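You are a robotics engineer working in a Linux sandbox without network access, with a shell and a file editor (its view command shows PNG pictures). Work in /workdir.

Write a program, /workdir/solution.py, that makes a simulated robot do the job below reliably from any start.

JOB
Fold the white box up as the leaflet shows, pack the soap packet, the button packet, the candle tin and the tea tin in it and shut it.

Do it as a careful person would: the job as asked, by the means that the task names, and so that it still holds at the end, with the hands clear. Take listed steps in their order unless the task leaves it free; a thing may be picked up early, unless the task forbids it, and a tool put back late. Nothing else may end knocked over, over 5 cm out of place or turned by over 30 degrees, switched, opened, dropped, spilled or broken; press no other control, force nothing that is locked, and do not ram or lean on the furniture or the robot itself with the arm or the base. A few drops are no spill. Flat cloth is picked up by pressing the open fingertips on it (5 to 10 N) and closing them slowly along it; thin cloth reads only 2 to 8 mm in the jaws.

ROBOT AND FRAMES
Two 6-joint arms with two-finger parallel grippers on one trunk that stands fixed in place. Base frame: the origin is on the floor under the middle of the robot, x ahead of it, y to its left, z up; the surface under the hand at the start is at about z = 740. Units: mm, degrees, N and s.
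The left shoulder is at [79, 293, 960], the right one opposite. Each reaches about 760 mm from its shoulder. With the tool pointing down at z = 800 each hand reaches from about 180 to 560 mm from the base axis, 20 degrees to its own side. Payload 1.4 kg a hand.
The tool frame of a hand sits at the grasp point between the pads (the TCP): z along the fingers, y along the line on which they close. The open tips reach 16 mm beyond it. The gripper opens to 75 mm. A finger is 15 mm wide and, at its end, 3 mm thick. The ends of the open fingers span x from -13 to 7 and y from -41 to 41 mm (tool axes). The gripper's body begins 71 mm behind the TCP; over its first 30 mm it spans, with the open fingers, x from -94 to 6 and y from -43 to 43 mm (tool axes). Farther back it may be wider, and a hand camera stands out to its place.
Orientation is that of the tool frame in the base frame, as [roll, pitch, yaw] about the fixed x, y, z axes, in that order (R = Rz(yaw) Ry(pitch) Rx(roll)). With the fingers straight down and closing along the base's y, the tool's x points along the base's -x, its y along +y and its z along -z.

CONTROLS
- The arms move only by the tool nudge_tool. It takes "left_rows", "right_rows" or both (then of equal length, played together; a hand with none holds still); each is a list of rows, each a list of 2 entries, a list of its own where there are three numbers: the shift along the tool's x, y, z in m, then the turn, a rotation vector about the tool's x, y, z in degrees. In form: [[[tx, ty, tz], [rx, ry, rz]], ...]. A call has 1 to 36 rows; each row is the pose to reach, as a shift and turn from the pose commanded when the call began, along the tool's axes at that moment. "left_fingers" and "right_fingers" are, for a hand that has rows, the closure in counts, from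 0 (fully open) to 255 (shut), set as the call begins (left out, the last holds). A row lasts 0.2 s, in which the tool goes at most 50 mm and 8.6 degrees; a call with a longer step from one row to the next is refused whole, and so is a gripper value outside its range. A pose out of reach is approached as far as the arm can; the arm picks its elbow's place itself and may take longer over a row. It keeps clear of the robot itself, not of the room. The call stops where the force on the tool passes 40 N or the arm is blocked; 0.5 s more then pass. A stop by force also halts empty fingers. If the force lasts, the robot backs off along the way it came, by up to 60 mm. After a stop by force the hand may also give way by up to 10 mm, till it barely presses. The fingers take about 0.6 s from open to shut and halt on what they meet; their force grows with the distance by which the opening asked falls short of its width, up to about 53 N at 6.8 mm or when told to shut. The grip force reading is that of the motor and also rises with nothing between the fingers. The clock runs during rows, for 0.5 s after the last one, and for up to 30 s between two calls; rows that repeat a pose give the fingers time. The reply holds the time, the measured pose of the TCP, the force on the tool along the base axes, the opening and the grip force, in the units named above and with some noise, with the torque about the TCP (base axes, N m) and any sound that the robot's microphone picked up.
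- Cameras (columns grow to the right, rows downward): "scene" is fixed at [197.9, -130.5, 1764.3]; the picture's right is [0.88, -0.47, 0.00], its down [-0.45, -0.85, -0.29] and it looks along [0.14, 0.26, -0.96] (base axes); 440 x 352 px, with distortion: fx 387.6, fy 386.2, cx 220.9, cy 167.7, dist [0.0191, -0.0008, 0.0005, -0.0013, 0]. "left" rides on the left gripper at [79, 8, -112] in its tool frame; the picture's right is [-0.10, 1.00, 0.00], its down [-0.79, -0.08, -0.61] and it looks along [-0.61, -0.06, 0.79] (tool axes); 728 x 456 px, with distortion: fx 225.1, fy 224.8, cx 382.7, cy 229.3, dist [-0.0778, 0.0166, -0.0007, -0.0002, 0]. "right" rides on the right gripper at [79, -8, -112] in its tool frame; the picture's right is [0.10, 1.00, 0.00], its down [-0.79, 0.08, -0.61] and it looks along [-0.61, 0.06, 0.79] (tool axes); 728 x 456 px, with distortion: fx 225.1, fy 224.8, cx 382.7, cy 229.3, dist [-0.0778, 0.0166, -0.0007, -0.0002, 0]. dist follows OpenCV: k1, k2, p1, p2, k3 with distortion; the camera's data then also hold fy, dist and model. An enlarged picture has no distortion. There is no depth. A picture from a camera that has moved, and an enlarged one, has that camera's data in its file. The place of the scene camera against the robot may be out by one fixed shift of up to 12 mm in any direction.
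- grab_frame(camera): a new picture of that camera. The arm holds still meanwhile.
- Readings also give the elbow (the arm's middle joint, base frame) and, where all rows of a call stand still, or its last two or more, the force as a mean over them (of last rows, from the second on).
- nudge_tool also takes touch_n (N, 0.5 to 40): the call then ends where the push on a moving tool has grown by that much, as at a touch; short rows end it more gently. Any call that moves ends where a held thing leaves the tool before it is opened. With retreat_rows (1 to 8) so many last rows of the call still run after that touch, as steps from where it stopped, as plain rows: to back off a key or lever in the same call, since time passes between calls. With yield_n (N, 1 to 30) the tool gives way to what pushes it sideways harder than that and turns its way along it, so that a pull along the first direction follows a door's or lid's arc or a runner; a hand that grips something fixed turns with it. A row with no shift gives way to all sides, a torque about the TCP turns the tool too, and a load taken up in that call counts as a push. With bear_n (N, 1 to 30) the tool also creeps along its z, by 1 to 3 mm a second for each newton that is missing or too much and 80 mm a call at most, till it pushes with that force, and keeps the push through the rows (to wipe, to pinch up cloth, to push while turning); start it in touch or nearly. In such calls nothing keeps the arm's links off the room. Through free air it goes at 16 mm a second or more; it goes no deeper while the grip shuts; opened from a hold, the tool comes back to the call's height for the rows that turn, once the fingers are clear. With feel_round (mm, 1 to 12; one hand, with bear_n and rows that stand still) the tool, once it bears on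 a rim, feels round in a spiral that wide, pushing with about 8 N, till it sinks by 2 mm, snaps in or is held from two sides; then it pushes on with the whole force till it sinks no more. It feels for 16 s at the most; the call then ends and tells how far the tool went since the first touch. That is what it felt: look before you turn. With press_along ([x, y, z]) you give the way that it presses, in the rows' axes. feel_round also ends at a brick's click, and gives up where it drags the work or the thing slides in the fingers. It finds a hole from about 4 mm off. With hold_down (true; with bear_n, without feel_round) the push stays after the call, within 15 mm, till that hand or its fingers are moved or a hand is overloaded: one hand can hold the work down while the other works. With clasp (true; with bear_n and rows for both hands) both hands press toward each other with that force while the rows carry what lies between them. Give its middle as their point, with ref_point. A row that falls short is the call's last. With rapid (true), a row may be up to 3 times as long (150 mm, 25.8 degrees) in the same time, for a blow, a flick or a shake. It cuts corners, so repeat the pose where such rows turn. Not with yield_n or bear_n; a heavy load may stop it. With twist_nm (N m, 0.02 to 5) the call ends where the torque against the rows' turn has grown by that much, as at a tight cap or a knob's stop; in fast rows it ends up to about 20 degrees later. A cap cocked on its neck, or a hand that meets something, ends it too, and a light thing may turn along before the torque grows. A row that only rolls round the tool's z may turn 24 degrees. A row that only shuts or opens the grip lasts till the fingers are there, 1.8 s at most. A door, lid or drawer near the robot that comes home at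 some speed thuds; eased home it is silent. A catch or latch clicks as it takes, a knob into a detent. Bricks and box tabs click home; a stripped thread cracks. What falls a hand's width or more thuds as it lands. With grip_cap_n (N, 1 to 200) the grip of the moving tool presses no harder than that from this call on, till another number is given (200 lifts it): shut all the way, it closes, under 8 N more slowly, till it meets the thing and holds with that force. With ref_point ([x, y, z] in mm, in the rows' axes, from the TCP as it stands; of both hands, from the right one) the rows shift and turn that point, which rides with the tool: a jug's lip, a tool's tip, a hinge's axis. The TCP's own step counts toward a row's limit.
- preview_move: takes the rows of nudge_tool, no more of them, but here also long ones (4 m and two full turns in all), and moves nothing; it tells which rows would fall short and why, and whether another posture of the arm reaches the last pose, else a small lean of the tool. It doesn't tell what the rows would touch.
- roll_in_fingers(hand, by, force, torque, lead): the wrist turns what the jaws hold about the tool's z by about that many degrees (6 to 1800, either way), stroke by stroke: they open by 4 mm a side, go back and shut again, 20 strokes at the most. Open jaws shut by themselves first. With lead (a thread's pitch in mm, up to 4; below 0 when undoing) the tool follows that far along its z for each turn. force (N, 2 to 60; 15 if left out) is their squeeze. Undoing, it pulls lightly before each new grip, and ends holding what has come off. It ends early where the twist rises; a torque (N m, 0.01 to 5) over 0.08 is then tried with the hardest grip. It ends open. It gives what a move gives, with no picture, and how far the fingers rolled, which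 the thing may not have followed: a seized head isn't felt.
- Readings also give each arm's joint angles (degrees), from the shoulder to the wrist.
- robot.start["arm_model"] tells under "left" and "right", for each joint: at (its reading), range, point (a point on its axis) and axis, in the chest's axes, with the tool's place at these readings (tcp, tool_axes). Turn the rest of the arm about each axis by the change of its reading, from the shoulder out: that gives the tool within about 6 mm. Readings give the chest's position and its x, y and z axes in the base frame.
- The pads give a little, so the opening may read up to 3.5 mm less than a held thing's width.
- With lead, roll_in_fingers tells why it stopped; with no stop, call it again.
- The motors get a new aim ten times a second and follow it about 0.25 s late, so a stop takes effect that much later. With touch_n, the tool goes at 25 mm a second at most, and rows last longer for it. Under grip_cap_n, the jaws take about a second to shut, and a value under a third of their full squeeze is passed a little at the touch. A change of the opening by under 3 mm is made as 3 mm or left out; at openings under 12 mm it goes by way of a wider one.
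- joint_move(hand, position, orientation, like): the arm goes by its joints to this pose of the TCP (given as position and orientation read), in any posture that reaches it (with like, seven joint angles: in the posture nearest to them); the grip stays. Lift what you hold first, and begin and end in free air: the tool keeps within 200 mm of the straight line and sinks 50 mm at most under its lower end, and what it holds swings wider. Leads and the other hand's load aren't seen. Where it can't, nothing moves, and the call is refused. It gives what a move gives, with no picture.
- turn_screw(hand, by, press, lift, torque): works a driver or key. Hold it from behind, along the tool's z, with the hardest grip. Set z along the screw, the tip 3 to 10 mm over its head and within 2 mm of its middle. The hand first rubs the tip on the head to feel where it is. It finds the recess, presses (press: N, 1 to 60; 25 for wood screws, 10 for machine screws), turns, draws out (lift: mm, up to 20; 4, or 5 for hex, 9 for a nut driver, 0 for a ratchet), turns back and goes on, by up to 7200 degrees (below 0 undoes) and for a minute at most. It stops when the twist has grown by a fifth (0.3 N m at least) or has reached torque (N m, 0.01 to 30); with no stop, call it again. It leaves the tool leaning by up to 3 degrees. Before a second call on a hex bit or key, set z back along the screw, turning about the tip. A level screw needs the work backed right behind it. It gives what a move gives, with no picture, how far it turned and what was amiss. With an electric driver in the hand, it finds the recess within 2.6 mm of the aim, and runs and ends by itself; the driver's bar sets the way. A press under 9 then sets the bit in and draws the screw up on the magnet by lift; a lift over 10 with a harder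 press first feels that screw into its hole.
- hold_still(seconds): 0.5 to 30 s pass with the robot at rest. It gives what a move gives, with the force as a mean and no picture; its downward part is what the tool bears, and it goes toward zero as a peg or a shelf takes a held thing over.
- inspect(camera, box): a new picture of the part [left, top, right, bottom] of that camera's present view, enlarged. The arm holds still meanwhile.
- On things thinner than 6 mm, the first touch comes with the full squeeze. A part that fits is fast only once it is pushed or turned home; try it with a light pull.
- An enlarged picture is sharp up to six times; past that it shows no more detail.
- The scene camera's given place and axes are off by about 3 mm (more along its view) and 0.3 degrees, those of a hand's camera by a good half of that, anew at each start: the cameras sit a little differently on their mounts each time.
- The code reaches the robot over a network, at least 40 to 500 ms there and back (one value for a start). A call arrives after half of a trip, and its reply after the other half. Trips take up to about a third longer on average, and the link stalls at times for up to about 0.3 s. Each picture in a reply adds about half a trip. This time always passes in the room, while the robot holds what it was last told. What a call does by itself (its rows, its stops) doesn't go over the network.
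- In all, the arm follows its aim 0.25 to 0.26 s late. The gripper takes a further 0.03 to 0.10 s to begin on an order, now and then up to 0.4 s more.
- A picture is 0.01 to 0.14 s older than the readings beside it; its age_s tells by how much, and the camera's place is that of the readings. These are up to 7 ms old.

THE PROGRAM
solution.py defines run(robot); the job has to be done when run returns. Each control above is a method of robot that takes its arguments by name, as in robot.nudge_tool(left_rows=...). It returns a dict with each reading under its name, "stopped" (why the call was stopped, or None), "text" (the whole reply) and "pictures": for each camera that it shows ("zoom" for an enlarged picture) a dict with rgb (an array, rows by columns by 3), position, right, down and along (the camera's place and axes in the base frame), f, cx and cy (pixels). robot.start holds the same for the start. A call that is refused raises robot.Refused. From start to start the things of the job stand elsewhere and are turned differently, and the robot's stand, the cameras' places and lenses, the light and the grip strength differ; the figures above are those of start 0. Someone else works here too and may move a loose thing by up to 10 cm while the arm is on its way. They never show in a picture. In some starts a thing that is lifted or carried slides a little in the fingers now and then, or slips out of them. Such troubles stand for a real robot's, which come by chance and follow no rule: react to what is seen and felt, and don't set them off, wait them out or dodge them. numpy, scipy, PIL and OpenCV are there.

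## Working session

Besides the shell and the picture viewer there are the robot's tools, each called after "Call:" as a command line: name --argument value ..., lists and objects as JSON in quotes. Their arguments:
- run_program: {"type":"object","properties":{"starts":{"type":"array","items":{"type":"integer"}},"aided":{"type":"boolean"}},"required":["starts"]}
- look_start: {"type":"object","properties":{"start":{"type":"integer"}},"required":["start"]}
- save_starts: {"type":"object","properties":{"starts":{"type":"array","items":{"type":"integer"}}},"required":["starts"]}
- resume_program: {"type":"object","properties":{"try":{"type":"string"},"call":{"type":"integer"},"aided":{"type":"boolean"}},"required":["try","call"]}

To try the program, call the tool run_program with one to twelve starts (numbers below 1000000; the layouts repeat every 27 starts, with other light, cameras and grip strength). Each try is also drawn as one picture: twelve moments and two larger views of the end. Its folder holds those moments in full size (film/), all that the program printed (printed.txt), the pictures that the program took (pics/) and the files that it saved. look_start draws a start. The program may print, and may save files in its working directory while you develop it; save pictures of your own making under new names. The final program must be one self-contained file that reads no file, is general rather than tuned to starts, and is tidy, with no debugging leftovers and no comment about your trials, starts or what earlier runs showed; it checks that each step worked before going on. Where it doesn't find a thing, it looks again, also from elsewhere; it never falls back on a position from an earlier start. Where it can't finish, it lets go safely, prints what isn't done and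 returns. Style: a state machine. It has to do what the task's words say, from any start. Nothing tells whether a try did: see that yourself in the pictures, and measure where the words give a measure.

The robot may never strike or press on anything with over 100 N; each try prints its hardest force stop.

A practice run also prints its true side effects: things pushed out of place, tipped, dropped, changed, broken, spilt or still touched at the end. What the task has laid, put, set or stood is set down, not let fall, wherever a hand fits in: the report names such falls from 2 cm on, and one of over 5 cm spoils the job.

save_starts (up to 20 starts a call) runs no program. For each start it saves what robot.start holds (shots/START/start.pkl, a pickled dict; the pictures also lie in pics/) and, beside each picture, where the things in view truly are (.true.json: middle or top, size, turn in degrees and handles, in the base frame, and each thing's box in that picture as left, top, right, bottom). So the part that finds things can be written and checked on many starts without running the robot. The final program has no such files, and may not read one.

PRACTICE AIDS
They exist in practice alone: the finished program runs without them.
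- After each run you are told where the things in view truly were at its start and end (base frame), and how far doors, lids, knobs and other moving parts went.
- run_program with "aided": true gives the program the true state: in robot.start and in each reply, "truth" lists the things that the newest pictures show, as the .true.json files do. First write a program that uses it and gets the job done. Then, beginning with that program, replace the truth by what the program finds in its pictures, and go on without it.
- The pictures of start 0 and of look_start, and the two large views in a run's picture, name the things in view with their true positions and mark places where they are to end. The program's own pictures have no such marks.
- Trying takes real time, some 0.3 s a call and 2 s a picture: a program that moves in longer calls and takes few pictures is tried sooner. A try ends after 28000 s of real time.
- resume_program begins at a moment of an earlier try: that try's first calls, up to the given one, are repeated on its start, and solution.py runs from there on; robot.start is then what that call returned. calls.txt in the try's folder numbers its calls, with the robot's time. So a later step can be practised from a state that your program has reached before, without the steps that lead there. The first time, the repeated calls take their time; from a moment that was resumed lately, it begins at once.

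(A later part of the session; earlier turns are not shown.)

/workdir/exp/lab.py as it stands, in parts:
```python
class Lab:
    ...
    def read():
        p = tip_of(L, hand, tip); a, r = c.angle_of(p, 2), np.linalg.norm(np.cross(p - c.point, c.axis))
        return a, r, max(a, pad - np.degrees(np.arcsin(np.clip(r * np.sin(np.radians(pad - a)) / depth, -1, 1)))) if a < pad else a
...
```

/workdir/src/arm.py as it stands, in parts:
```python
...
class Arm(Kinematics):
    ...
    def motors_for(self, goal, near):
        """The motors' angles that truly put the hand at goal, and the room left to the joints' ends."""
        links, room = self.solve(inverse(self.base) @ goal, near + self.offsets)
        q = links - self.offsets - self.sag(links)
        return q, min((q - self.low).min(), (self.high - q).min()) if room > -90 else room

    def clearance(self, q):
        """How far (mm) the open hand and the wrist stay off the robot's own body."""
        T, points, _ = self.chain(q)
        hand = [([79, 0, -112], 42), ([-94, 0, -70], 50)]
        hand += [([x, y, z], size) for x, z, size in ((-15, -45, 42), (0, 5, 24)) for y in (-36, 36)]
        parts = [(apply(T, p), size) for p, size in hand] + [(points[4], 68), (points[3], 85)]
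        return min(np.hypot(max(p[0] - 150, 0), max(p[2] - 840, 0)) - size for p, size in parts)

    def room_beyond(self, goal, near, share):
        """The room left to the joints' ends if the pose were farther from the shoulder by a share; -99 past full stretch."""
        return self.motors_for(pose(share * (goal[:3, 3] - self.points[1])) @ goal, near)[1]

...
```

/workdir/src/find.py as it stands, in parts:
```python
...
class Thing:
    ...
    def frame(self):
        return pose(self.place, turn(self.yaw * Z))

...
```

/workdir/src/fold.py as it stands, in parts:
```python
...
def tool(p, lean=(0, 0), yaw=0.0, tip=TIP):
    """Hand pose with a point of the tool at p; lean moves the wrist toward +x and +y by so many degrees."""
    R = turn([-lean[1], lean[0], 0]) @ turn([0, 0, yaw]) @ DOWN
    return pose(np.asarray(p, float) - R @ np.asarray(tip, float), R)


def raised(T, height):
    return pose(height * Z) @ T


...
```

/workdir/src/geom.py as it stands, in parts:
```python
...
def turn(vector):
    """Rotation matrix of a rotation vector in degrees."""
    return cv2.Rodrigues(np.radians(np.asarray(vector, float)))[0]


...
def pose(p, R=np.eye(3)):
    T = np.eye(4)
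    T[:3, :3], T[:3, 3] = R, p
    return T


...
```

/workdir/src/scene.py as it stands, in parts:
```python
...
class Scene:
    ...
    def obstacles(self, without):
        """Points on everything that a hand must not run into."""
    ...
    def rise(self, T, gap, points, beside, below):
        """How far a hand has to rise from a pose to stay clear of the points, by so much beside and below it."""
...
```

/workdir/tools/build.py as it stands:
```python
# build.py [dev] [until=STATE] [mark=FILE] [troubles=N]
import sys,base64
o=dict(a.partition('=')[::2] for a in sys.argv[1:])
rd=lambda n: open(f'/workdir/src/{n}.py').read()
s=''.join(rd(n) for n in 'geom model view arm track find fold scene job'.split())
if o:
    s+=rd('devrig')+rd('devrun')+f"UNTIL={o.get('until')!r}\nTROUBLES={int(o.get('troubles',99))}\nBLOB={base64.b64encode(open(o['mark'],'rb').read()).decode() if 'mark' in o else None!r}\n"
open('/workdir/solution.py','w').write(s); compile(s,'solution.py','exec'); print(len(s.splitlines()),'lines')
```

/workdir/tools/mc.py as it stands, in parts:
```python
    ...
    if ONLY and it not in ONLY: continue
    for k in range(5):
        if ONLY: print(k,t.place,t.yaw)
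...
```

```bash
cd /workdir && sed -n 1,260p src/fold.py
```

```text
# ---------------------------------------------------------------- handling the box

ROOT_PUSH = np.array([-2.2, 0, -4.5])       # on the lid's root: holds the back wall upright and does not slide the tray


def tool(p, lean=(0, 0), yaw=0.0, tip=TIP):
    """Hand pose with a point of the tool at p; lean moves the wrist toward +x and +y by so many degrees."""
    R = turn([-lean[1], lean[0], 0]) @ turn([0, 0, yaw]) @ DOWN
    return pose(np.asarray(p, float) - R @ np.asarray(tip, float), R)


def raised(T, height):
    return pose(height * Z) @ T


class Crease:
    """A crease in the box frame, with its panel's direction and the way that it goes at any angle."""

    def __init__(self, box, name):
        parent, point, axis, _ = PANELS[name]
        frame = inverse(box.place) @ box.frames()[parent]
        self.point, self.axis = apply(frame, [*point, CARD / 2]), frame[:3, :3] @ axis
        self.up = frame[:3, 2]
        self.out = np.cross(self.up, self.axis)
        self.depth = ((OUTLINES[name] - point) @ np.cross(Z, axis)[:2]).max()

    def along(self, angle):
        return turn(self.axis * angle) @ self.out

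    def onward(self, angle):
        return turn(self.axis * angle) @ self.up

    def at(self, angle, radius, behind=2.0):
        """A point so far behind the panel's outer face."""
        return self.point + radius * self.along(angle) - (CARD / 2 + behind) * self.onward(angle)

    def polar(self, point, behind=2.0):
        """Angle and radius at which a point lies behind the panel."""
        x, y = (point - self.point) @ self.out, (point - self.point) @ self.up
        radius = np.hypot(x, y)
        return (np.degrees(np.arctan2(y, x) + np.arcsin(min(1.0, (CARD / 2 + behind) / radius))) + 90) % 360 - 90, radius


class Finger:
    """A point of a hand to touch the box with, and the hand's axes in the box frame."""

    def __init__(self, hand, axes, tip=TIP):
        self.hand, self.axes, self.tip = hand, axes, np.asarray(tip, float)

    def at(self, point):
        return pose(np.asarray(point, float) - self.axes @ self.tip, self.axes)


class Hands:
    """Ways to handle the box. Points, poses and forces are in the box frame."""

    def __init__(self, rig, tracker):
        self.rig, self.tracker, self.arms = rig, tracker, rig.arms

    @property
    def box(self):
        return self.tracker.box

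    def upright(self, hand, outward, forward=0.0, yaw=0.0, tip=TIP):
        """A hand that leans to the side of its own arm, and away from the robot, by so many degrees."""
        return Finger(hand, self.box.place[:3, :3].T @ tool(np.zeros(3), (forward, SIDE[hand] * outward), yaw)[:3, :3], tip)

    def facing(self, hand, crease, lean, gap, which=1):
        """A hand that closes across a crease and leans outward: the end of its outer (1) or inner (-1) finger."""
        flip = np.sign((self.box.place[:3, :3] @ crease.out)[1])
        axes = turn(-crease.axis * lean) @ np.array([np.cross(flip * crease.out, -Z), flip * crease.out, -Z]).T
        return Finger(hand, axes, [1.5, which * flip * (gap / 2 + 1.5), 14.5])

    def where(self, finger):
        return apply(inverse(self.box.place) @ self.arms[finger.hand].place, finger.tip)

    def force(self, finger):
        return self.box.place[:3, :3].T @ self.arms[finger.hand].push(finger.tip)

    def go(self, paths, pushes=None, **options):
        place = self.box.place
        self.rig.move({hand: [place @ T for T in path] for hand, path in paths.items()},
                      pushes={hand: (np.array(forces, float) @ place[:3, :3].T, tip)
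                              for hand, (forces, tip) in (pushes or {}).items()}, **options)

    def lead(self, finger, points, gap=None, **options):
        """Move a finger through free air."""
        self.go({finger.hand: [finger.at(p) for p in points]}, gaps=None if gap is None else {finger.hand: gap}, **options)

    def push(self, finger, points, forces, speed=40.0, dwell=1, **options):
        """Move a finger through points while it pushes, with one force or with one for each point."""
        self.lead(finger, points, pushes={finger.hand: (forces, finger.tip)}, speed=speed, dwell=dwell, **options)

    def hover(self, finger, point, gap, high=55.0, low=10.0, **options):
        """Come down to just above a point; gives the place to aim at, which makes up for the arm's trailing."""
        self.lead(finger, [point + high * Z, point + low * Z], gap, dwell=1, **options)
        return point + np.clip(point - self.where(finger), -6, 6) * [1, 1, 0]

    def hold(self, finger, point, force, gap=0):
        """Press the fingertips on a point, and leave them pressing."""
        point = np.array(point, float)
        aim = self.hover(finger, point, gap, high=max(68 - point[2], 45), grip_cap_n=200)
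        self.push(finger, [aim - 2.5 * Z], -1.0 * Z, speed=30)
        self.push(finger, [point], -force * Z)

    def lift_off(self, hand, height=70.0):
        arm = self.arms[hand]
        self.rig.move({hand: [arm.aim, arm.drawn_in(raised(arm.aim, height))]})

    def withdraw(self, hand):
        """If a hand is low, let go of what it may hold, and draw it back along its fingers and up."""
        arm = self.arms[hand]
        if apply(arm.place, TIP)[2] < TABLE + 110:
            if arm.gap > 0.8:
                self.rig.grip(hand, 75)
            back = arm.aim @ pose(-30 * Z)
            self.rig.move({hand: [arm.drawn_in(raised(back, w)) for w in (0, 35)]}, speed=60)

    def wall_grip(self, side, u, yaw):
        """The pose in which a hand grips a standing side wall from above."""
        lean = np.cos(np.radians(self.box.angles[side + ' side']))
        return tool((u, SIDE[side] * (96.5 + 30 * lean), 27), (0, 0), yaw)

    def grab(self, hand, grip):
        self.go({hand: [raised(grip, 58), raised(grip, 41)]}, gaps={hand: 40}, grip_cap_n=200)
        self.go({hand: [grip]}, speed=80, dwell=1)
        if not 1.0 < self.rig.grip(hand, 0, 30) < 11.0:
            raise Failure('the side wall is not between the fingers')

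    def let_go(self, hand):
        self.rig.grip(hand, 36)
        self.lift_off(hand, 48)

    def drag(self, places):
        """Slide the flat blank through some places, with two fingertips pressed on it."""
        across, fingers, spots, paths, pushes = 120 * places[len(places) // 2][1, :3], {}, {}, {}, {}
        for hand, arm in self.arms.items():
            spots[hand] = 20 * X + SIDE[hand] * across
            track = np.array([apply(place, spots[hand]) for place in places])
            lean = first(lean for lean in product(range(0, -40, -6), [0])
                         if arm.reaches([tool(p, lean) for p in (track[0] + 70 * Z, track[-1] + 70 * Z)]))
            fingers[hand], paths[hand] = self.upright(hand, 0, lean[0]), [tool(p, lean) for p in track]
            pushes[hand] = np.array([2.4 * unit(way) - 6.0 * Z for way in np.gradient(track, axis=0) + 1e-6]), TIP
        self.go({hand: [finger.at(spots[hand] + w * Z) for w in (62, 10)] for hand, finger in fingers.items()},
                gaps=dict.fromkeys(HANDS, 0), grip_cap_n=200)
        for force in (1.0, 6.0):
            self.rig.move({hand: paths[hand][0] for hand in HANDS}, speed=30, dwell=1, pushes=dict.fromkeys(HANDS, (-force * Z, TIP)))
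        self.tracker.box = Box(places[-1], self.box.angles)
        self.rig.move(paths, speed=50, dwell=1, pushes=pushes)
        lags = {hand: (paths[hand][-1] - arm.place)[:3, 3] * [1, 1, 0] for hand, arm in self.arms.items()}
        self.rig.move({hand: pose(lags[hand]) @ paths[hand][-1] for hand in HANDS}, speed=50, dwell=1,
                      pushes={hand: (forces[-1], TIP) for hand, (forces, _) in pushes.items()})
        ends = {hand: paths[hand][-1] for hand in HANDS}
        self.rig.move(ends, pushes=dict.fromkeys(HANDS, (-6.0 * Z, TIP)))
        self.rig.move({hand: [T, raised(T, 62)] for hand, T in ends.items()})

    def wall_to_grip(self, places):
        """The hand and its grip on a side wall that take the tray through the most of these places, and how many."""
        for count in range(len(places), 1, -1):
            for hand, side, u, yaw in product(('right', 'left'), ('right', 'left'), (20, -15), (0, 180)):
                grip = self.wall_grip(side, u + (15 if yaw else -15), yaw)
                way = [place @ grip for place in places[:count]]
                if self.arms[hand].reaches([raised(way[0], 58), *way, raised(way[-1], 48)]):
                    return hand, grip, count
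        raise Failure('no hand reaches a side wall')

    def shift(self, hand, grip, places):
        """Take the tray by a side wall and slide it through some places."""
        self.grab(hand, grip)
        self.tracker.box = Box(places[-1], self.box.angles)
        self.rig.move({hand: [place @ grip for place in places]}, speed=70, spin=30, dwell=1)
        self.let_go(hand)

    def pry(self, hand, name, goal, press, squeeze, slide=0.0):
        """Start a crease that lies flat: one finger stands behind it, the other squeezes the panel's edge and tilts it up."""
        crease, wide = Crease(self.box, name), 74.0
        level = self.facing(hand, crease, 0, wide, -1)
        inner = np.sign(level.tip[1])

        def standing(gap, tilt):
            return Finger(hand, turn(crease.axis * tilt) @ level.axes, [1.5, inner * (gap / 2 + 1), 16])

        def bear(poses, force, gap, **options):
            self.go({hand: poses}, pushes={hand: (force, standing(gap, 0).tip)}, **({'dwell': 1} | options))

        down, inward, flat = -press * Z, -6.0 * crease.out, -3.0
        foot = crease.point + slide * crease.axis + (crease.depth + 3.5 - wide) * crease.out + CARD / 2 * Z
        aim = self.hover(standing(wide, flat), foot, wide, grip_cap_n=squeeze)
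        bear([standing(wide, flat).at(aim - 3 * Z)], -1.0 * Z, 0, speed=30)
        ready = [standing(wide - 4, flat).at(foot)]
        bear(ready, down, 0.8 * wide, speed=30)
        bear(ready, down + inward, 0.8 * wide, speed=30)
        bear(ready, down + inward, 0.8 * wide, gaps={hand: wide - 22}, grip_cap_n=squeeze, dwell=3)
        gap, tilt = self.arms[hand].gap, flat
        foot[:2] = self.where(standing(gap, 0))[:2]
        if gap > wide - 12:
            angles = np.radians(np.linspace(0, goal, 5)[1:])
            across, height = gap + 1 - crease.depth * (1 - np.cos(angles)), crease.depth * np.sin(angles) - CARD
            tilts = np.degrees(np.arctan2(height, across))
            arc = [standing(span - 1, tilt).at(foot) for span, tilt in zip(np.hypot(across, height), tilts)]
            bear(arc, down + inward, 1.2 * gap, spin=14, dwell=2)
            bear(arc[-1:], down, 1.2 * gap, dwell=0)
            tilt = tilts[-1]
        bear([standing(wide, tilt).at(foot)], down, wide, gaps={hand: 75})
        self.go({hand: [standing(wide, tilt).at(foot), standing(wide, 0).at(foot + 55 * Z)]})

    def swing(self, finger, crease, goal, radius, force=2.0):
        """Push a panel round its crease with the force that it is felt to need; gives the angle that it came to."""
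        pad = np.degrees(np.arctan2(-finger.axes[2, 2], -finger.axes[:, 2] @ crease.out))

        def felt():
            """Where the fingertip is, and the panel's angle, whose edge may rest higher up on the pad."""
            angle, reach = crease.polar(self.where(finger))
            ahead = np.degrees(np.arcsin(np.clip(reach * np.sin(np.radians(pad - angle)) / crease.depth, -1, 1)))
            return angle, reach, max(angle, pad - ahead) if angle < pad else angle

        (angle, reach, panel), stalls = felt(), 0
        while angle < goal - 3 and stalls < 6:
            ends = np.linspace(angle, min(goal, angle + 14), 3)[1:]
            pull = np.clip(0.2 * (radius - reach), -2, 2) - 1.5 * (panel < 30)
            self.push(finger, [crease.at(a, radius) for a in ends],
                      [force * crease.onward(a) + pull * crease.along(a) for a in ends + panel - angle], speed=50)
            before, (angle, reach, panel) = angle, felt()
            force = np.clip(self.force(finger) @ crease.onward(panel), 0, 8)
            stalls += (angle < before + 1.5) * (2 if force > 7 else 1)
        return angle

    def fold(self, hand, name, goal, radius, wait, slide=0.0):
        """Slide a finger under a panel whose crease was started, and fold it over. The box has to be held."""
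        crease = Crease(self.box, name)
        crease.point += slide * crease.axis
        finger = self.facing(hand, crease, 40, 34)
        start = crease.point + (crease.depth + 10) * crease.out
        self.lead(finger, [start + 60 * Z, start + 10 * Z], 34, grip_cap_n=200)
        self.push(finger, [start], -1.0 * Z, speed=30)
        self.push(finger, [start + 1.5 * Z - 16 * crease.out], -2.0 * crease.out - 0.7 * Z, speed=20)
        angle = self.swing(finger, crease, goal, radius)
        if wait and angle > goal - 20:
            self.rig.wait(wait)
        free = max(0.6 * angle - 27, 5)
        away = crease.at(free, radius, 12) + (16 * crease.out if angle < 45 else 0)
        self.lead(finger, [crease.at(a, radius) for a in np.linspace(angle, free, 6)] + [away, away + 55 * Z], speed=80)

    def round_ear(self, finger, name, thickness, radius, goal, nearest=0.0):
        """Push an ear round with a finger that reaches so far to each side of its tip; gives the way back out.

        nearest: the least x, in the base frame, to which the fingertip may come.
        """
        crease, begin = Crease(self.box, name), min(self.box.angles[name], 80)
        up = np.sign(crease.axis[2]) * crease.axis
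        section = np.array([[x, y, z] for x, z in ((5.5, 0), (5.5, -15), (-20, -15)) for y in thickness]) @ finger.axes.T

        def behind(angle, clear=0.0):
            normal, along = crease.onward(angle), crease.along(angle)
            corner = section[np.argmax(section @ (normal - 0.01 * along))]
            reach = max(radius, 35 / np.sin(np.radians(max(angle, 90)))) - 0.5 * corner @ along
            point = crease.point + 1.5 * up + reach * along - (CARD / 2 + corner @ normal + clear) * normal
            return point + max(nearest - self.box.point(*point)[0], 0) * self.box.place[0, :3]
```

```bash
cd /workdir && sed -n 260,500p src/fold.py
```

```text
            return point + max(nearest - self.box.point(*point)[0], 0) * self.box.place[0, :3]

        self.lead(finger, [behind(0, 16) + 50 * up])
        self.lead(finger, [behind(a, 16) for a in np.linspace(0, begin, 3)], speed=80, dwell=1)
        angles = np.linspace(begin, goal, 10)
        self.push(finger, [behind(a) for a in angles], [2.0 * crease.onward(a) for a in angles], speed=50)
        way = [behind(a) for a in np.linspace(goal, 68, 5)]
        return way + [behind(68, 8), behind(68, 8) + 50 * up]

    def fold_front_ear(self, hand, name, goal):
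        """Fold a front ear in with the shut fingers, their sloping edge turned away from its crease. The box has to be held."""
        s = SIDE[hand]
        finger = Finger(hand, turn([-24 * s, 13, 0]) @ np.array([s * Y, s * X, -Z]).T)
        self.rig.move({}, gaps={hand: 0}, grip_cap_n=200, dwell=3)
        trial = Finger(hand, self.box.place[:3, :3] @ finger.axes)
        nearest = first(x + 3 for x in range(180, 230, 3)
                        if self.rig.allows(hand, [trial.at([x, s * 110, TABLE + w]) for w in (100, 22)]))
        self.lead(finger, self.round_ear(finger, name, (-6, 6), 35, goal, nearest), speed=80)

    def fold_back_ear(self, hand, name, goal, wait):
        """Push a back ear round with one finger, then pinch it toward its side wall. The box has to be held."""
        crease, s, wide = Crease(self.box, name), SIDE[hand], 56.0
        up, gap = np.sign(crease.axis[2]) * crease.axis, CARD + 41.5 * np.sin(np.radians(goal)) - 0.8
        finger = Finger(hand, np.array([-X, np.cross(up, X), -up]).T, [1.5, -s * wide / 2, 16])
        self.rig.move({}, gaps={hand: wide}, grip_cap_n=200, dwell=3)
        self.round_ear(finger, name, (0, -6 * s), 42, 128)
        pinch, wall = Finger(hand, finger.axes), crease.point + 1.5 * up - 36 * crease.out
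        self.lead(pinch, [wall + (gap - CARD) / 2 * crease.up], gap, dwell=3)
        self.rig.wait(wait)
        # Wide open, the fingers leave the ear room to swing back between them.
        self.lead(pinch, [wall + 21 * crease.up], 75, speed=30, dwell=2)
        self.lead(pinch, [wall + 21 * crease.up + 50 * up], speed=80)

    def slip_under(self, finger, crease, gap, radii, lifter, grip, height):
        """Tilt the box by a side wall, slide a finger under a panel that lies flat, and set the box down again."""
        outside, edge, under = (crease.point + radius * crease.out for radius in (radii[0], crease.depth + 12, radii[1]))
        self.lead(finger, [outside + 90 * Z], gap, grip_cap_n=200)
        self.grab(lifter, grip)
        self.go({lifter: [raised(grip, height)]}, dwell=1)
        self.lead(finger, [outside + 10 * Z])
        self.lead(finger, [edge + 2 * Z, under + 2.5 * Z], speed=40, dwell=1)
        self.go({lifter: [raised(grip, 3)]}, speed=50, dwell=1)
        self.let_go(lifter)

    def inner_wall(self, front, rim, inner, radius, behind=1.5):
        return Crease(self.box.folded({'front': front, 'rim': rim}), 'inner').at(inner, radius, behind)

    def raise_front(self):
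        """Stand the front wall up and bend the inner wall over its top, so that both creases take a set."""
        crease = Crease(self.box, 'front')
        crease.depth = 99.5
        finger = self.facing('right', crease, 48, 30)
        if self.box.angles['front'] < 12:
            self.slip_under(finger, crease, 30, (118, 86), 'left', self.wall_grip('left', 20, -180), 21)
            self.hold(self.upright('left', 28), (22, 25, 2), 16)
        else:
            below = crease.at(max(self.box.angles['front'] - 20, 5), 88)
            self.lead(finger, [below + [-45, 0, 70]], 30)
            self.hold(self.upright('left', 28), (22, 25, 2), 16)
            self.lead(finger, [below + [-35, 0, 0], below], speed=80)
        if self.swing(finger, crease, 96, 90) < 80:
            raise Failure('the front wall did not come up')
        rim = Crease(self.box.folded({'front': 92}), 'rim')
        for steps in (((16, 45, 3.2, -1.6), (33, 45, 3.4, -3.2)), ((52, 44, 2.4, -4.8), (70, 42, 1.0, -5.5), (86, 40, 0.0, -6.0))):
            self.push(finger, [rim.at(a, r, 1.5) for a, r, _, _ in steps], [(u, 0, w) for _, _, u, w in steps])
        self.rig.wait(1.5)
        back = [self.inner_wall(90, 58, 8, 34), self.inner_wall(70, 48, 5, 34), self.inner_wall(42, 38, 3, 34, 8)]
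        self.lead(finger, back + [back[-1] + [-14, 0, 35]], speed=80)
        self.lift_off('left')

    def stand_wall(self, crease, gap):
        """Hold the floor and push the front wall up, by its inner wall unless that is bent too far; gives the hand's lean."""
        now = self.box.angles
        if now['rim'] + now['inner'] < 58:
            lean, opening, forces = 22, gap, [(1.3, 0, -0.8), (1.8, 0, -2)]
            finger = self.facing('right', crease, lean, gap, -1)
            way = [self.inner_wall(min(now['front'], 70) - 8, now['rim'] - 3, now['inner'] - 3, 37, 12)]
            way += [self.inner_wall(front, max(rim, now['rim']), max(8, now['inner']), 37) for front, rim in ((70, 40), (88, 46))]
        else:
            lean, opening, forces = 50, 75, [2.0 * crease.onward(70), 4.0 * X]
            finger = self.facing('right', crease, lean, opening)
            way = [crease.at(angle, radius) for angle, radius in ((max(now['front'] - 20, 20), 32), (70, 34), (89, 36))]
        self.lead(finger, [way[0] + [-25, 0, 45]], opening, grip_cap_n=200)
        self.hold(self.upright('left', 32), (25, 25, 2), 16)
        self.lead(finger, way[:1], speed=80)
        self.push(finger, way[1:], forces)
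        if opening != gap:
            self.push(self.facing('right', crease, lean, gap), way[-1:], forces[-1], gap=gap)
        return lean

    def roll_inner_wall(self):
        """Ride the inner wall down with one finger, while the other comes down outside, and shut them on the double wall."""
        crease, gap, hinge, radius = Crease(self.box, 'front'), 44.0, np.array([-69, 0, 48]), 36.0
        steep, down = self.stand_wall(crease, gap), 4.0
        finger = self.facing('right', crease, steep, gap, -1)

        def polar():
            u, _, w = self.where(finger) - hinge
            return np.degrees(np.arctan2(u, w)), np.hypot(u, w)

        angle, reach = polar()
        for _ in range(18):
            goal = angle + 16
            if down > 12:
                # The ears are caught under the inner wall. They slip back when it is eased and the front wall leans out.
                hinge[0], down = -77, 2.0
                angle, reach = polar()
                goal = angle - 16
            finger = self.facing('right', crease, min(steep, np.interp(goal, (41, 71, 131), (52, 31, 6))), gap, -1)
            inward = np.interp(goal, (56, 90), (1.5, 0)) + np.clip(0.3 * (radius - reach), -2.5, 0)
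            self.push(finger, [hinge + turn(goal * Y) @ (radius * Z)], (inward, 0, -down))
            angle, reach = polar()
            down = max(2.0 * (angle < goal - 8) - self.force(finger)[2], 3)
            if angle > 126:
                self.latch(crease, finger)
                break
        both = Finger('right', finger.axes)
        here = self.where(both) * [1, 0, 1]
        self.lead(both, [here + Z])
        self.lead(both, [here + 10 * Z], 75, grip_cap_n=200, dwell=3)
        self.lead(both, [(-80, 0, 100)], speed=100)
        self.lift_off('left')

    def latch(self, crease, inner):
        """Squeeze the double wall shut. Tilting the hand lifts the tabs over the floor; sliding it down rubs them into the slots."""
        def both(lean):
            return Finger('right', self.facing('right', crease, lean, 0).axes)

        wall = [(-64, 0, 13)]
        self.push(Finger('right', both(0).axes, inner.tip), [(-41, 0, 13)], (-2, 0, -4))
        for opening, lean, force in ((None, 6, 19), (15, 9, 21), (15, 6, 24)):
            self.lead(both(-2), wall, opening, speed=25, dwell=2)
            self.lead(both(-2), wall, 0, grip_cap_n=35, dwell=5)
            self.rig.jaws('right')
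            self.push(both(lean), wall, 2 * Z, spin=15, dwell=3)
            self.push(both(-4), wall, 2 * Z, spin=15, dwell=3)
            if self.arms['right'].gap < 13:
                self.push(both(0), wall, -force * Z, grip_cap_n=force / 2, dwell=5)
            if 'click' in self.rig.heard:
                return
            self.lead(both(0), [self.where(both(0)) * [1, 0, 1] + Z])

    def press_rim(self, v, force):
        """Press on the top of the front wall, which drives the inner wall's tabs into their slots."""
        self.hold(self.upright('right', -2, yaw=90), (-61, v, 49.5), force)
        self.rig.wait(4)
        self.lift_off('right', 45)

    def raise_lid(self):
        """Stand the back wall up with the lid on it, so that its crease takes a set."""
        crease = Crease(self.box, 'back')
        crease.depth = 175.0
        finger = self.facing('left', crease, 50, 75)
        beyond_flap = 193 + 40 * max(np.cos(np.radians(self.box.angles['flap'])), 0)
        self.slip_under(finger, crease, 75, (beyond_flap, 160), 'right', self.wall_grip('right', 35, 0), 25)
        self.hold(self.upright('right', 32), (0, 0, 2), 18)
        angle = self.swing(finger, crease, 98, 160, force=1.0)
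        self.rig.wait(5)
        away = crease.point + 230 * crease.out + 90 * Z
        self.lead(finger, [crease.at(a, 160) for a in np.linspace(angle, min(angle, 28), 6)] + [away], speed=100)
        self.lift_off('right', 90)

    def bring_lid_over(self, pusher, radius):
        """Hold the tray by its front wall, and push the lid, so far from its crease, till it hangs over the tray."""
        now, holder = self.box.angles, self.upright('right', 50)
        self.lead(pusher, [(300, 0, 190)], 0, grip_cap_n=200)
        self.hold(holder, (-65, 0, 50), 12)
        start = min(now['back'], 80) - 10
        hinge = Crease(self.box.folded({'back': start}), 'lid')
        self.lead(pusher, [hinge.at(now['lid'], radius + 22, 45), hinge.at(now['lid'], radius, 14)])
        hinges = [Crease(self.box.folded({'back': back}), 'lid') for back in np.linspace(start + 15, 90, 4)]
        lids = np.linspace(min(now['lid'], 50), 58, 5)[1:]
        if radius > 50:
            rising = [f * hinge.onward(now['lid']) for f, hinge in zip((0.3, 0.5, 0.8, 1.2), hinges)]
            bending = [1.8 * hinges[-1].onward(a) for a in lids]
        else:
            rising, bending = [(-1, 0, 0), (-2, 0, -0.5), (-2.6, 0, -1.5), (-2.8, 0, -3)], ROOT_PUSH
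        self.push(pusher, [hinge.at(now['lid'], radius) for hinge in hinges], rising, speed=70)
        self.push(pusher, [hinges[-1].at(a, radius) for a in lids], bending, speed=60)
        self.lead(holder, [(-65, 0, 50), (-110, 0, 75), (-115, 0, 150)])

    def shut(self):
        """Bring the lid over, tuck its flap behind the front wall with the pad of one finger, and press it down with the other.

        The left hand keeps the back wall upright: from behind, or by the lid's root once the lid's crease has gone limp."""
        v, back, flap, limp = -40 * Y, self.upright('left', 55), self.box.angles['flap'], self.box.angles['lid'] > 28
        hinge, stop = Crease(self.box.folded({'back': 90}), 'lid'), np.array([72.5, 0, 36]) + v
        self.bring_lid_over(back, 18 if limp else 103)

        def fingers(lean, gap):
            return (self.upright('right', lean, tip=[1.5, side * gap / 2, 15.5]) for side in (-1, 1))

        def on_flap(lid, flap, behind=0.0):
            return Crease(self.box.folded({'back': 90, 'lid': lid}), 'flap').at(flap, 28, behind) + v

        def tuck(pad, point, force, tip, lid, **options):
            backing = (hinge.at(lid, 18), ROOT_PUSH) if limp else (stop, 0 * X)
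            self.go({'right': [pad.at(point)], 'left': [back.at(backing[0])]}, speed=30, dwell=1, **options,
                    pushes={'right': (force, tip), 'left': (backing[1] - force[0] * X, TIP)})

        def press(lean, gap, u, w, inward, more, lid):
            lower, upper = fingers(lean, gap)
            down = np.clip(more - self.force(upper)[2], 3, 12)
            tuck(lower, np.array([u, 0, w]) + v, (inward, 0, -down), upper.tip, lid, gaps={'right': gap})
            return self.where(upper)[2]

        pad = next(fingers(10, 66))
        self.lead(pad, [on_flap(56, flap, 25) - 10 * X, on_flap(56, flap, 12)], 66)
        self.lead(pad, [on_flap(61, flap + 8)], speed=30, dwell=1)
        if not limp:
            self.lead(back, [hinge.at(58, 103, 25), (110, 0, 100), stop + 16 * X])
            self.lead(back, [stop], speed=30, dwell=1)
        for lid, flap in ((63, 76), (66, 88), (67, 98), (67, 108)):
            if self.force(pad)[2] < -7 and self.where(pad)[2] > 77:
                raise Failure("the lid's flap has slipped off the finger")
            tuck(pad, on_flap(lid, flap), np.clip(self.force(pad), -5, 5) * [1, 0, 1] + 0.5 * X, pad.tip, lid - 3)
        # The flap's end slides down the pad into the tray while the other finger comes down on the lid. Then the pad lets it go.
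        for u in (-50.5, -47, -44):
            for w, lid in ((67, 66), (58, 70)):
                inward = np.clip(self.force(pad)[0], 1.5, 4)
                tuck(pad, np.array([u, 0, w]) + v, (inward, 0, -2.3), pad.tip, lid)
            press(10, 66, u, 53, 1.1 * inward, 1.2, 72)
            if press(5, 66, u - 3, 52, 1.1 * inward, 1.2, 78) < 64:
                break
        else:
            raise Failure("the lid's flap is caught on the front wall")
        press(2, 75, -65, 52, 0.6, 0, 86)
        press(0, 75, -65, 49, 0, 2, 90)
        pad = next(fingers(0, 75))
        tuck(pad, np.array([-65, 0, 56]) + v, 0 * X, TIP, 90)
        self.go({'right': [pad.at(np.array([-68, 0, 130]) + v)], 'left': [back.at(self.where(back) + [60, 0, 45])]}, speed=80)

    def press_lid(self):
        """Press the lid down with one finger till the other lands on the front wall, which leaves the lid flush."""
        self.hold(self.upright('right', 0), (-51.5, 0, 50), 13, gap=26)
        self.rig.wait(3)
        self.lift_off('right', 70)
```

```bash
cd /workdir && python3 tools/build.py && cat tools/dry.py && cat src/geom.py | sed -n 1,124p
```

```text
2021 lines
# dry run without physics: reach, clearance, hand to hand distance.   dry.py start:E ...
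exec(open('/workdir/tools/dev.py').read())
import warnings,traceback; warnings.simplefilter('ignore')
from scipy.spatial.distance import cdist
W={}
def where():
    return '/'.join(f.name for f in traceback.extract_stack() if f.filename=='lib' and f.name not in ('run','go','lead','push','move'))
def cloud(a,q):
    T,pts,_=a.chain(q); P=[]
    for part in gripper_parts(a.gap)+bracket_parts():
        t=np.linspace(0,1,3)[:,None,None,None]; P.append((part[:,None]*t+part[None]*(1-t)).reshape(-1,3)[::3])
    return apply(T,np.concatenate(P)),pts
def fmove(self,paths,speed=150.,spin=38.,gaps=None,dwell=0,pushes=None,**o):
    paths={h:p if isinstance(p,list) else [p] for h,p in paths.items()}
    for h,g in (gaps or {}).items(): paths.setdefault(h,[self.arms[h].aim]); self.arms[h].gap=max(g,3) if g!=52 else 68
    plan=self.plan(paths,speed,spin,pushes or {}); w=where(); self.rows=getattr(self,'rows',0)+len(next(iter(plan.values())))+dwell+3
    for k in range(0,len(next(iter(plan.values()))),3):
        Q={h:plan[h][-1-k][0] if h in plan else a.q for h,a in self.arms.items()}
        (A,ja),(B,jb)=[cloud(self.arms[h],Q[h]) for h in HANDS]
        d=min(cdist(A,B).min(),cdist(ja[3:5],jb[3:5]).min()-90)
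        if d<18: W[w,'hands']=min(W.get((w,'hands'),99),d)
        low=min(A[:,2].min(),B[:,2].min())-TABLE
        if low<-9: W[w,'low']=min(W.get((w,'low'),99),low)
    for h,qs in plan.items():
        a=self.arms[h]; c=min(a.clearance(q+st) for q,st in qs); room=min(min((q+st-a.low).min(),(a.high-q-st).min()) for q,st in qs)
        prev=a.told
        for q,st in qs:
            T=a.chain(q+st)[0]; d=difference(T,prev); prev=T
            if np.linalg.norm(d[:3])>49 or np.linalg.norm(d[3:])>8.5: W[w,'step']=np.linalg.norm(d[3:])
        if c<-8: W[w,h+' body']=min(W.get((w,h+' body'),99),c)
        if room<4: W[w,h+' room']=min(W.get((w,h+' room'),99),room)
        a.played(qs); a.q=qs[-1][0]; a.slack*=0
Rig.allows=lambda s,h,p:apply(p[-1],TIP)[0]>185; Rig.move=fmove; Rig.wait=lambda *a:None; Rig.settle=lambda s:None; Rig.picture=lambda s,h:None
def grip(s,h,gap,force=200):
    s.arms[h].gap=gap if gap else 3 if force>20 else 41; return s.arms[h].gap
Rig.grip=grip; Rig.jaws=lambda s,h:s.arms[h].gap
Tracker.follow=lambda *a:1.0; Thing.shows_within=lambda s,*a:99*s.packed
def after(name,f):
    g=getattr(Hands,name)
    def h(s,*a,**k):
        try: g(s,*a,**k)
        except Failure as e:
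            W[name,str(e)]=0
        s.tracker.box=s.box.folded(f(s,*a))
    setattr(Hands,name,h)
after('pry',lambda s,h,n:{n:6}); after('fold',lambda s,h,n:{n:57 if n=='flap' else 95 if 'wing' in n else 80}); after('fold_back_ear',lambda s,h,n,*a:{n:88}); after('fold_front_ear',lambda s,h,n,*a:{n:70})
after('raise_front',lambda s:{'front':48,'rim':36}); after('roll_inner_wall',lambda s:TRAY); after('raise_lid',lambda s:{'back':37}); after('shut',lambda s:{'back':80,'lid':75}); after('press_lid',lambda s:SHUT)
after('press_rim',lambda s,*a:setattr(s.rig,'heard','click click') or {})
class R: pass
for arg in sys.argv[1:]:
    s,E=map(int,arg.split(':')); W.clear()
    r=R(); r.start=st=pickle.load(open(f'shots/{s}/start.pkl','rb')); job=Job(r); sc=job.scene
    T={t['name']:t for c in ('scene','left','right') for t in json.load(open(f'shots/{s}/pics/000_{c}.true.json'))['things']}
    V=sc.views; sc.tints=sc.tracker.tints={v.hand:table_tint(v) for v in V}; sc.tracker.box=true_box(T.values())
    for t in sc.things: t.place,t.yaw=np.r_[T[t.name]['centre'][:2],740.],T[t.name]['yaw']
    sc.table=Table(V,sc.tints,sc.box,sc.things); E0=sc.table.front; sc.table.front,sc.table.back=E,E+495; sc.table.seen[:]=True; sc.table.taken&=MAP[...,1]<-300
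    sc.tracker.view=lambda h,p:V[0]; sc.notice=lambda v,c=3:sc.things
    moves=[]; put=job.porter.put; job.porter.put=lambda f:(moves.append(f"{job.porter.load[1].name[:4]}{job.porter.load[1].place[:2].round().astype(int)}>{f[:2,3].round().astype(int)}") if not (job.state=='pack' and abs(f[1,3])<150) else 0,put(f))
    job.state='sides'; job.back_off=lambda:None
    try:
        while job.state!='done': job.state=getattr(job,job.state)()
    except Failure as e: print('FAIL',job.state,e,[a.q for a in job.rig.arms.values()],job.porter.load and (job.porter.load[1].name,job.porter.load[1].place,job.porter.load[1].yaw),'/'.join(f.name for f in traceback.extract_tb(e.__traceback__)))
    print(arg,'E0',E0,f'{job.rig.rows/5:.0f}s',len(moves),[v for k,v in job.tries.items() if k.startswith('bring')])
    for k,v in W.items(): print('    ',*k,round(v))
"""Fold the white box up as its leaflet shows, pack the four things in it, and shut it.

Job, at the end of this file, is the state machine. It rests on:
  Box      the blank's panels and creases, at any angles
  Rig      both arms: moves in true poses, and pushes by commanding beyond what the soft joints touch
  Tracker  fits the box, and the arms' own errors, to the pictures of the hands' cameras
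  Hands    the ways to slide the box, to start and fold its creases, and to shut it
  Scene    looks at the box and the things, and finds ways through the air
  Porter   picks the things up and sets them down
Units are mm, degrees, N and s.
"""
from collections import Counter
from itertools import product

import numpy as np
import cv2
from scipy.optimize import least_squares
from scipy.spatial.transform import Rotation

HANDS = ('left', 'right')
OTHER = {'left': 'right', 'right': 'left'}
SIDE = {'left': 1.0, 'right': -1.0}
TABLE = 740.0
X, Y, Z = np.eye(3)
DOWN = np.diag([-1.0, 1.0, -1.0])       # fingers straight down, closing along y


# ---------------------------------------------------------------- geometry

def unit(v):
    v = np.asarray(v, float)
    return v / np.linalg.norm(v)


def turn(vector):
    """Rotation matrix of a rotation vector in degrees."""
    return cv2.Rodrigues(np.radians(np.asarray(vector, float)))[0]


def turn_of(R):
    """Rotation vector in degrees of a rotation matrix."""
    return np.degrees(Rotation.from_matrix(R[:3, :3]).as_rotvec())


def pose(p, R=np.eye(3)):
    T = np.eye(4)
    T[:3, :3], T[:3, 3] = R, p
    return T


def inverse(T):
    return pose(-T[:3, :3].T @ T[:3, 3], T[:3, :3].T)


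def apply(T, points):
    return np.asarray(points, float) @ T[:3, :3].T + T[:3, 3]


def about(point, vector):
    """The motion that turns about a point by a rotation vector."""
    R = turn(vector)
    return pose(point - R @ np.asarray(point, float), R)


def blend(A, B, t):
    return pose(A[:3, 3] + t * (B[:3, 3] - A[:3, 3]), turn(t * turn_of(B[:3, :3] @ A[:3, :3].T)) @ A[:3, :3])


def difference(A, B):
    """Shift (mm) and turn (degrees) that lead from pose B to pose A."""
    return np.r_[A[:3, 3] - B[:3, 3], turn_of(A[:3, :3] @ B[:3, :3].T)]


def moved(T, d):
    return pose(T[:3, 3] + d[:3], turn(d[3:]) @ T[:3, :3])


def wrap(angle):
    return (angle + 180.0) % 360.0 - 180.0


class Kinematics:
    """The six joints of one arm."""

    def __init__(self, start, hand):
        model = start['arm_model'][hand]
        self.used = [i for i, axis in enumerate(model['axis']) if np.any(axis)]
        chest = pose(np.round(start['chest position']), np.array(start['chest axes']).T)
        self.at = np.array(model['at'])[self.used]
        self.low, self.high = np.array(model['range'])[self.used].T
        self.points = apply(chest, np.array(model['point'])[self.used])
        self.axes = np.array([unit(chest[:3, :3] @ model['axis'][i]) for i in self.used])
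        self.tool = chest @ pose(model['tcp'], Rotation.from_matrix(np.array(model['tool_axes']).T).as_matrix())

    def chain(self, q):
        """Tool pose, and point and axis of every joint."""
        T, points, axes = np.eye(4), [], []
        for point, axis, angle in zip(self.points, self.axes, q - self.at):
            points.append(apply(T, point))
            axes.append(T[:3, :3] @ axis)
            T = T @ about(point, axis * angle)
        return T @ self.tool, np.array(points), np.array(axes)

    def jacobian(self, q):
        """Tool pose, and its shift (mm) and turn (degrees) for a degree of each joint."""
        T, points, axes = self.chain(q)
        return T, np.vstack([np.radians(np.cross(axes, T[:3, 3] - points)).T, axes.T])

    def solve(self, goal, q):
        """Joint angles for a pose, found from q on, and the room (degrees) left to the nearest joint's end."""
        q = np.array(q, float)
        weight = np.array([1, 1, 1, 3, 3, 3.0])
        for _ in range(40):
            T, J = self.jacobian(q)
            error = difference(goal, T) * weight
            if np.abs(error).max() < 0.02:
                return q, min((q - self.low).min(), (self.high - q).min())
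            J = J * weight[:, None]
            step = np.linalg.solve(J.T @ J + 0.01 * np.eye(6), J.T @ error)
            q += step * min(1.0, 20.0 / np.abs(step).max())
        return q, -99.0


CUBE = np.array([(x, y, z) for x in (-1, 1) for y in (-1, 1) for z in (-1, 1)], float)
```

```bash
cd /workdir && time python3 tools/mc.py 2 130 48 2>&1 | tail -20; cat src/find.py
```

```text
0 [ 249.5 -347.1  740. ] 16.210756331261052
1 [ 270. -345.  740.] 0.0
2 [ 270. -345.  740.] 0.0
3 [ 270. -345.  740.] 0.0
4 [ 270. -345.  740.] 0.0
48 late 112 soap packet [ 250. -347.  740.] 0 Counter({'STUCK': 1})
done


# ---------------------------------------------------------------- finding things

CELL = 5.0
MAP_X, MAP_Y = np.arange(90.0, 800.0, CELL), np.arange(-620.0, 621.0, CELL)
MAP = np.stack(np.broadcast_arrays(MAP_X[:, None], MAP_Y, TABLE), -1)
MIDDLE = (np.abs(MAP[..., 0] - 420) < 150) & (np.abs(MAP[..., 1]) < 450)


def cell_of(p):
    return tuple(np.clip(np.round((np.asarray(p)[:2] - MAP[0, 0, :2]) / CELL).astype(int), 0, np.array(MAP.shape[:2]) - 1))


def paint(cells, points):
    """Mark the cells within the hull of some points."""
    corners = np.round((np.asarray(points)[:, :2] - MAP[0, 0, :2]) / CELL)[:, ::-1].astype(np.int32)
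    return cv2.fillConvexPoly(cells, cv2.convexHull(corners), 1)


def footprint(box, cells=None):
    """The cells under the box."""
    cells = np.zeros(MAP.shape[:2], np.uint8) if cells is None else cells
    for name, frame in box.frames().items():
        paint(cells, apply(frame, np.c_[OUTLINES[name], np.zeros(len(OUTLINES[name]))]))
    return cells


def distance_to(cells):
    """For each cell, how far (mm) the nearest marked one is."""
    return CELL * cv2.distanceTransform((cells == 0).astype(np.uint8), cv2.DIST_L2, 5)


def from_above(view, image):
    """An image laid out on the map; NaN where the view does not show the cell."""
    return view.sample(view.masked(cv2.GaussianBlur(image, (0, 0), 1.5)), view.project(MAP))


def table_tint(view):
    return np.nanmedian(from_above(view, view.tint)[MIDDLE], axis=0)


def find_blank(views):
    """The flat blank as each of the views shows it, even if its camera is not quite where it is thought to be."""
    cards = []
    for view in views:
        warm = from_above(view, view.warm)
        cards.append(np.nan_to_num(np.clip((warm - np.nanmedian(warm[MIDDLE])) / 0.1, 0, 1) - 0.5).astype(np.float32))
    headings, origin = np.arange(0, 360, 3), (70, 124)
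    scores, cells = np.zeros((len(views), len(headings))), {}
    for k, heading in enumerate(headings):
        inside = footprint(Box(pose(MAP[origin], turn(heading * Z))))
        around = (distance_to(inside) < 28) & (inside == 0)
        shape = (inside / inside.sum() - around / around.sum()).astype(np.float32)[origin[0] - 68:origin[0] + 69,
                                                                                   origin[1] - 68:origin[1] + 69]
        for i, card in enumerate(cards):
            match = cv2.filter2D(card, -1, shape, borderType=cv2.BORDER_CONSTANT)
            scores[i, k], cells[i, k] = match.max(), np.unravel_index(match.argmax(), match.shape)
    near = np.abs(wrap(headings - headings[scores.sum(0).argmax()])) < 10
    return [Box(pose(MAP[cells[i, k]], turn(headings[k] * Z))) for i, k in enumerate((scores * near).argmax(1))]


class Table:
    """The table's front edge, the foot of what stands behind the box, and the cells where other things lie."""

    def __init__(self, views, tints, blank, things):
        loose = footprint(blank)
        for thing in things:
            paint(loose, thing.corners())
        apart = distance_to(loose) > 22
        off, steps, weight = np.zeros(MAP.shape[:2] + (2,)), np.zeros(MAP.shape[:2]), np.full(MAP.shape[:2], 1e-9)
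        for view in views:
            tint, light = from_above(view, view.tint) - tints[view.hand], from_above(view, view.light)
            step = np.abs(np.roll(light, 2, 0) - np.roll(light, -2, 0))
            steepness = (view.eye[2] - TABLE) / np.linalg.norm(MAP - view.eye, axis=-1)
            sure = np.isfinite(step) * np.clip(steepness - 0.3, 0, 1) ** 3
            off += sure[..., None] * np.nan_to_num(tint)
            steps += sure * np.nan_to_num(np.minimum(step / 0.12, 1))
            weight += sure
        off, self.seen = cv2.GaussianBlur(off / weight[..., None], (0, 0), 0.8), weight > 1e-4
        middle = self.seen & apart & (np.abs(MAP_Y) < 380)
        edge = (steps / weight * middle).sum(1) / np.maximum(middle.sum(1), 50)
        white = (middle & (off[..., 0] - off[..., 1] > 0.07) & (np.linalg.norm(off, axis=-1) < 0.3)).sum(1) > 10
        self.back = min(MAP_X[white & (MAP_X > 540)], default=MAP_X[-1])
        self.front = max(MAP_X[(edge > 0.6) & (MAP_X < self.back - 465)], default=MAP_X[0]) - 8
        self.taken = self.seen & apart & (np.linalg.norm(off, axis=-1) > 0.15) & (MAP[..., 0] > self.front)


class Thing:
    """One of the things to pack, and where it was last seen."""

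    def __init__(self, name, hue, size, is_round):
        self.name, self.hue, self.size, self.is_round = name, hue, np.array(size, float), is_round
        self.place, self.yaw, self.packed = None, 0.0, False

    @property
    def frame(self):
        return pose(self.place, turn(self.yaw * Z))

    def corners(self, frame=None):
        ring = [turn(a * Z)[:2, 0] for a in range(0, 360, 15)] if self.is_round else CUBE[::2, :2]
        shape = np.array([[*(p * self.size[:2] / 2), z] for p in ring for z in (0, self.size[2])])
        return apply(self.frame if frame is None else frame, shape)

    def colour(self, view, tint):
        """The pixels of the thing's colour, and those of any strong colour."""
        off = view.tint - tint
        strong = (np.hypot(off[..., 0], off[..., 1]) > 0.2) & (view.light > np.median(view.light) - 1.7) & (view.hidden == 0)
        own = strong & (np.abs(wrap(np.degrees(np.arctan2(off[..., 1], off[..., 0])) - self.hue)) < 15)
        return cv2.morphologyEx(own.astype(np.uint8), cv2.MORPH_OPEN, np.ones((2, 2), np.uint8)), strong

    def shows_within(self, view, tint, points):
        """How many pixels within the hull of some points have the thing's colour."""
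        pixels, hull = view.project(points), np.zeros(view.hidden.shape, np.uint8)
        if np.isfinite(pixels).all():
            cv2.fillConvexPoly(hull, cv2.convexHull(np.round(pixels).astype(np.int32)), 1)
        return int((hull & self.colour(view, tint)[0]).sum())

    def patches(self, view, tint, contact):
        """The pixels of each patch of the thing's colour; bands of other colours may run through it.

        contact: how many of them may lie next to what the view does not show.
        """
        own, strong = self.colour(view, tint)
        border = cv2.dilate(np.pad(view.hidden[1:-1, 1:-1], 1, constant_values=1), np.ones((3, 3), np.uint8)) > 0
        for band in (9, 21):
            _, labels, stats, _ = cv2.connectedComponentsWithStats(cv2.dilate(own, np.ones((band, band), np.uint8)))
            for k in np.argsort(-stats[1:, cv2.CC_STAT_AREA])[:4] + 1:
                patch = (labels == k) & strong
                if patch.sum() > 50 and (patch & border).sum() <= contact:
                    yield np.argwhere(patch)[:, ::-1]

    def seek(self, view, tint, contact):
        """Fit the thing's outline to the view: (distance from the camera, place, yaw), or None if it is not there."""
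        ways = np.array([turn(a * Z)[:2, 0] for a in range(0, 360, 12)]).T

        def misfits(state):
            corners = view.project(self.corners(pose([*state[:2], TABLE], turn(state[2] * Z))))
            return np.nan_to_num((corners @ ways).max(0) - reach, nan=50)

        best = None
        for pixels in self.patches(view, tint, contact):
            reach = np.sort(pixels @ ways, axis=0)[-2] + 1.2
            guess = view.on_level(pixels.mean(0), TABLE + 0.6 * self.size[2])
            distance = np.linalg.norm(guess - view.eye)
            if distance > 650 or (guess - view.eye) @ view.place[:3, 2] < 0:
                continue
            for yaw in (0,) if self.is_round else (0, 60, 120):
                fit = least_squares(misfits, [*guess[:2], yaw], max_nfev=25)
                misfit = max(fit.fun.std(), 0.7 * abs(fit.fun.mean())) / (0.2 + 620 / distance)
                if misfit < 1 and (best is None or misfit < best[0]):
                    best = misfit, distance, np.array([*fit.x[:2], TABLE]), fit.x[2]
        return best and best[1:]


def things_to_pack():
    return [Thing('soap packet', 62, (62, 40, 19), False), Thing('button packet', 182, (56, 38, 18), False),
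            Thing('candle tin', -9, (46, 46, 20), True), Thing('tea tin', 222, (44, 44, 20), True)]
real	0m6.681s
user	0m6.656s
sys	0m0.140s
```

```bash
cd /workdir && cat > /tmp/dbg.py <<'E'
import sys
sys.argv=['mc','2','130','48']
src=open('/workdir/tools/mc.py').read()
src=src.replace("    for k in range(5):","""    t.place=np.array([270,-345,740.]); t.yaw=0.
    a=job.rig.arms['right']
    for yaw in (0,180):
        T=t.frame@pose(np.zeros(3),turn(yaw*Z))@tool(6*Z)
        q,room=a.motors_for(T,a.home); print(yaw,q,room,a.clearance(q),a.room_beyond(T,q,.025),sc.rise(T,70,sc.obstacles(t),3,0),a.low,a.high)
        T=raised(T,60);q,room=a.motors_for(T,a.home); print(yaw,q,room,a.clearance(q),a.room_beyond(T,q,.025))
    for k in range(0):""")
exec(src)
E
python3 /tmp/dbg.py
```

```text
0 [ -9.9  16.6 142.1  18.7  93.  -12.3] 32.928432362283246 3.0033553755684466 33.93939661647488 0 [-148.  -88.    2.  -88.    2. -118.] [173. 118. 175.  88. 178. 118.]
0 [ -9.9   4.7 137.4  35.3  93.  -12.3] 37.599349714841765 56.50526831382925 38.40497606135196
180 [-16.2   1.5 162.6  13.4  93.  161.3] -43.32263114708172 -38.184583527590576 -43.350693818469125 0 [-148.  -88.    2.  -88.    2. -118.] [173. 118. 175.  88. 178. 118.]
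180 [-16.2 -16.  155.9  37.5  93.  161.3] -43.322380789723525 4.85498156341788 -43.35069952669923
48 late 112 soap packet [ 250. -347.  740.] 0 Counter({'STUCK': 1})
done
```

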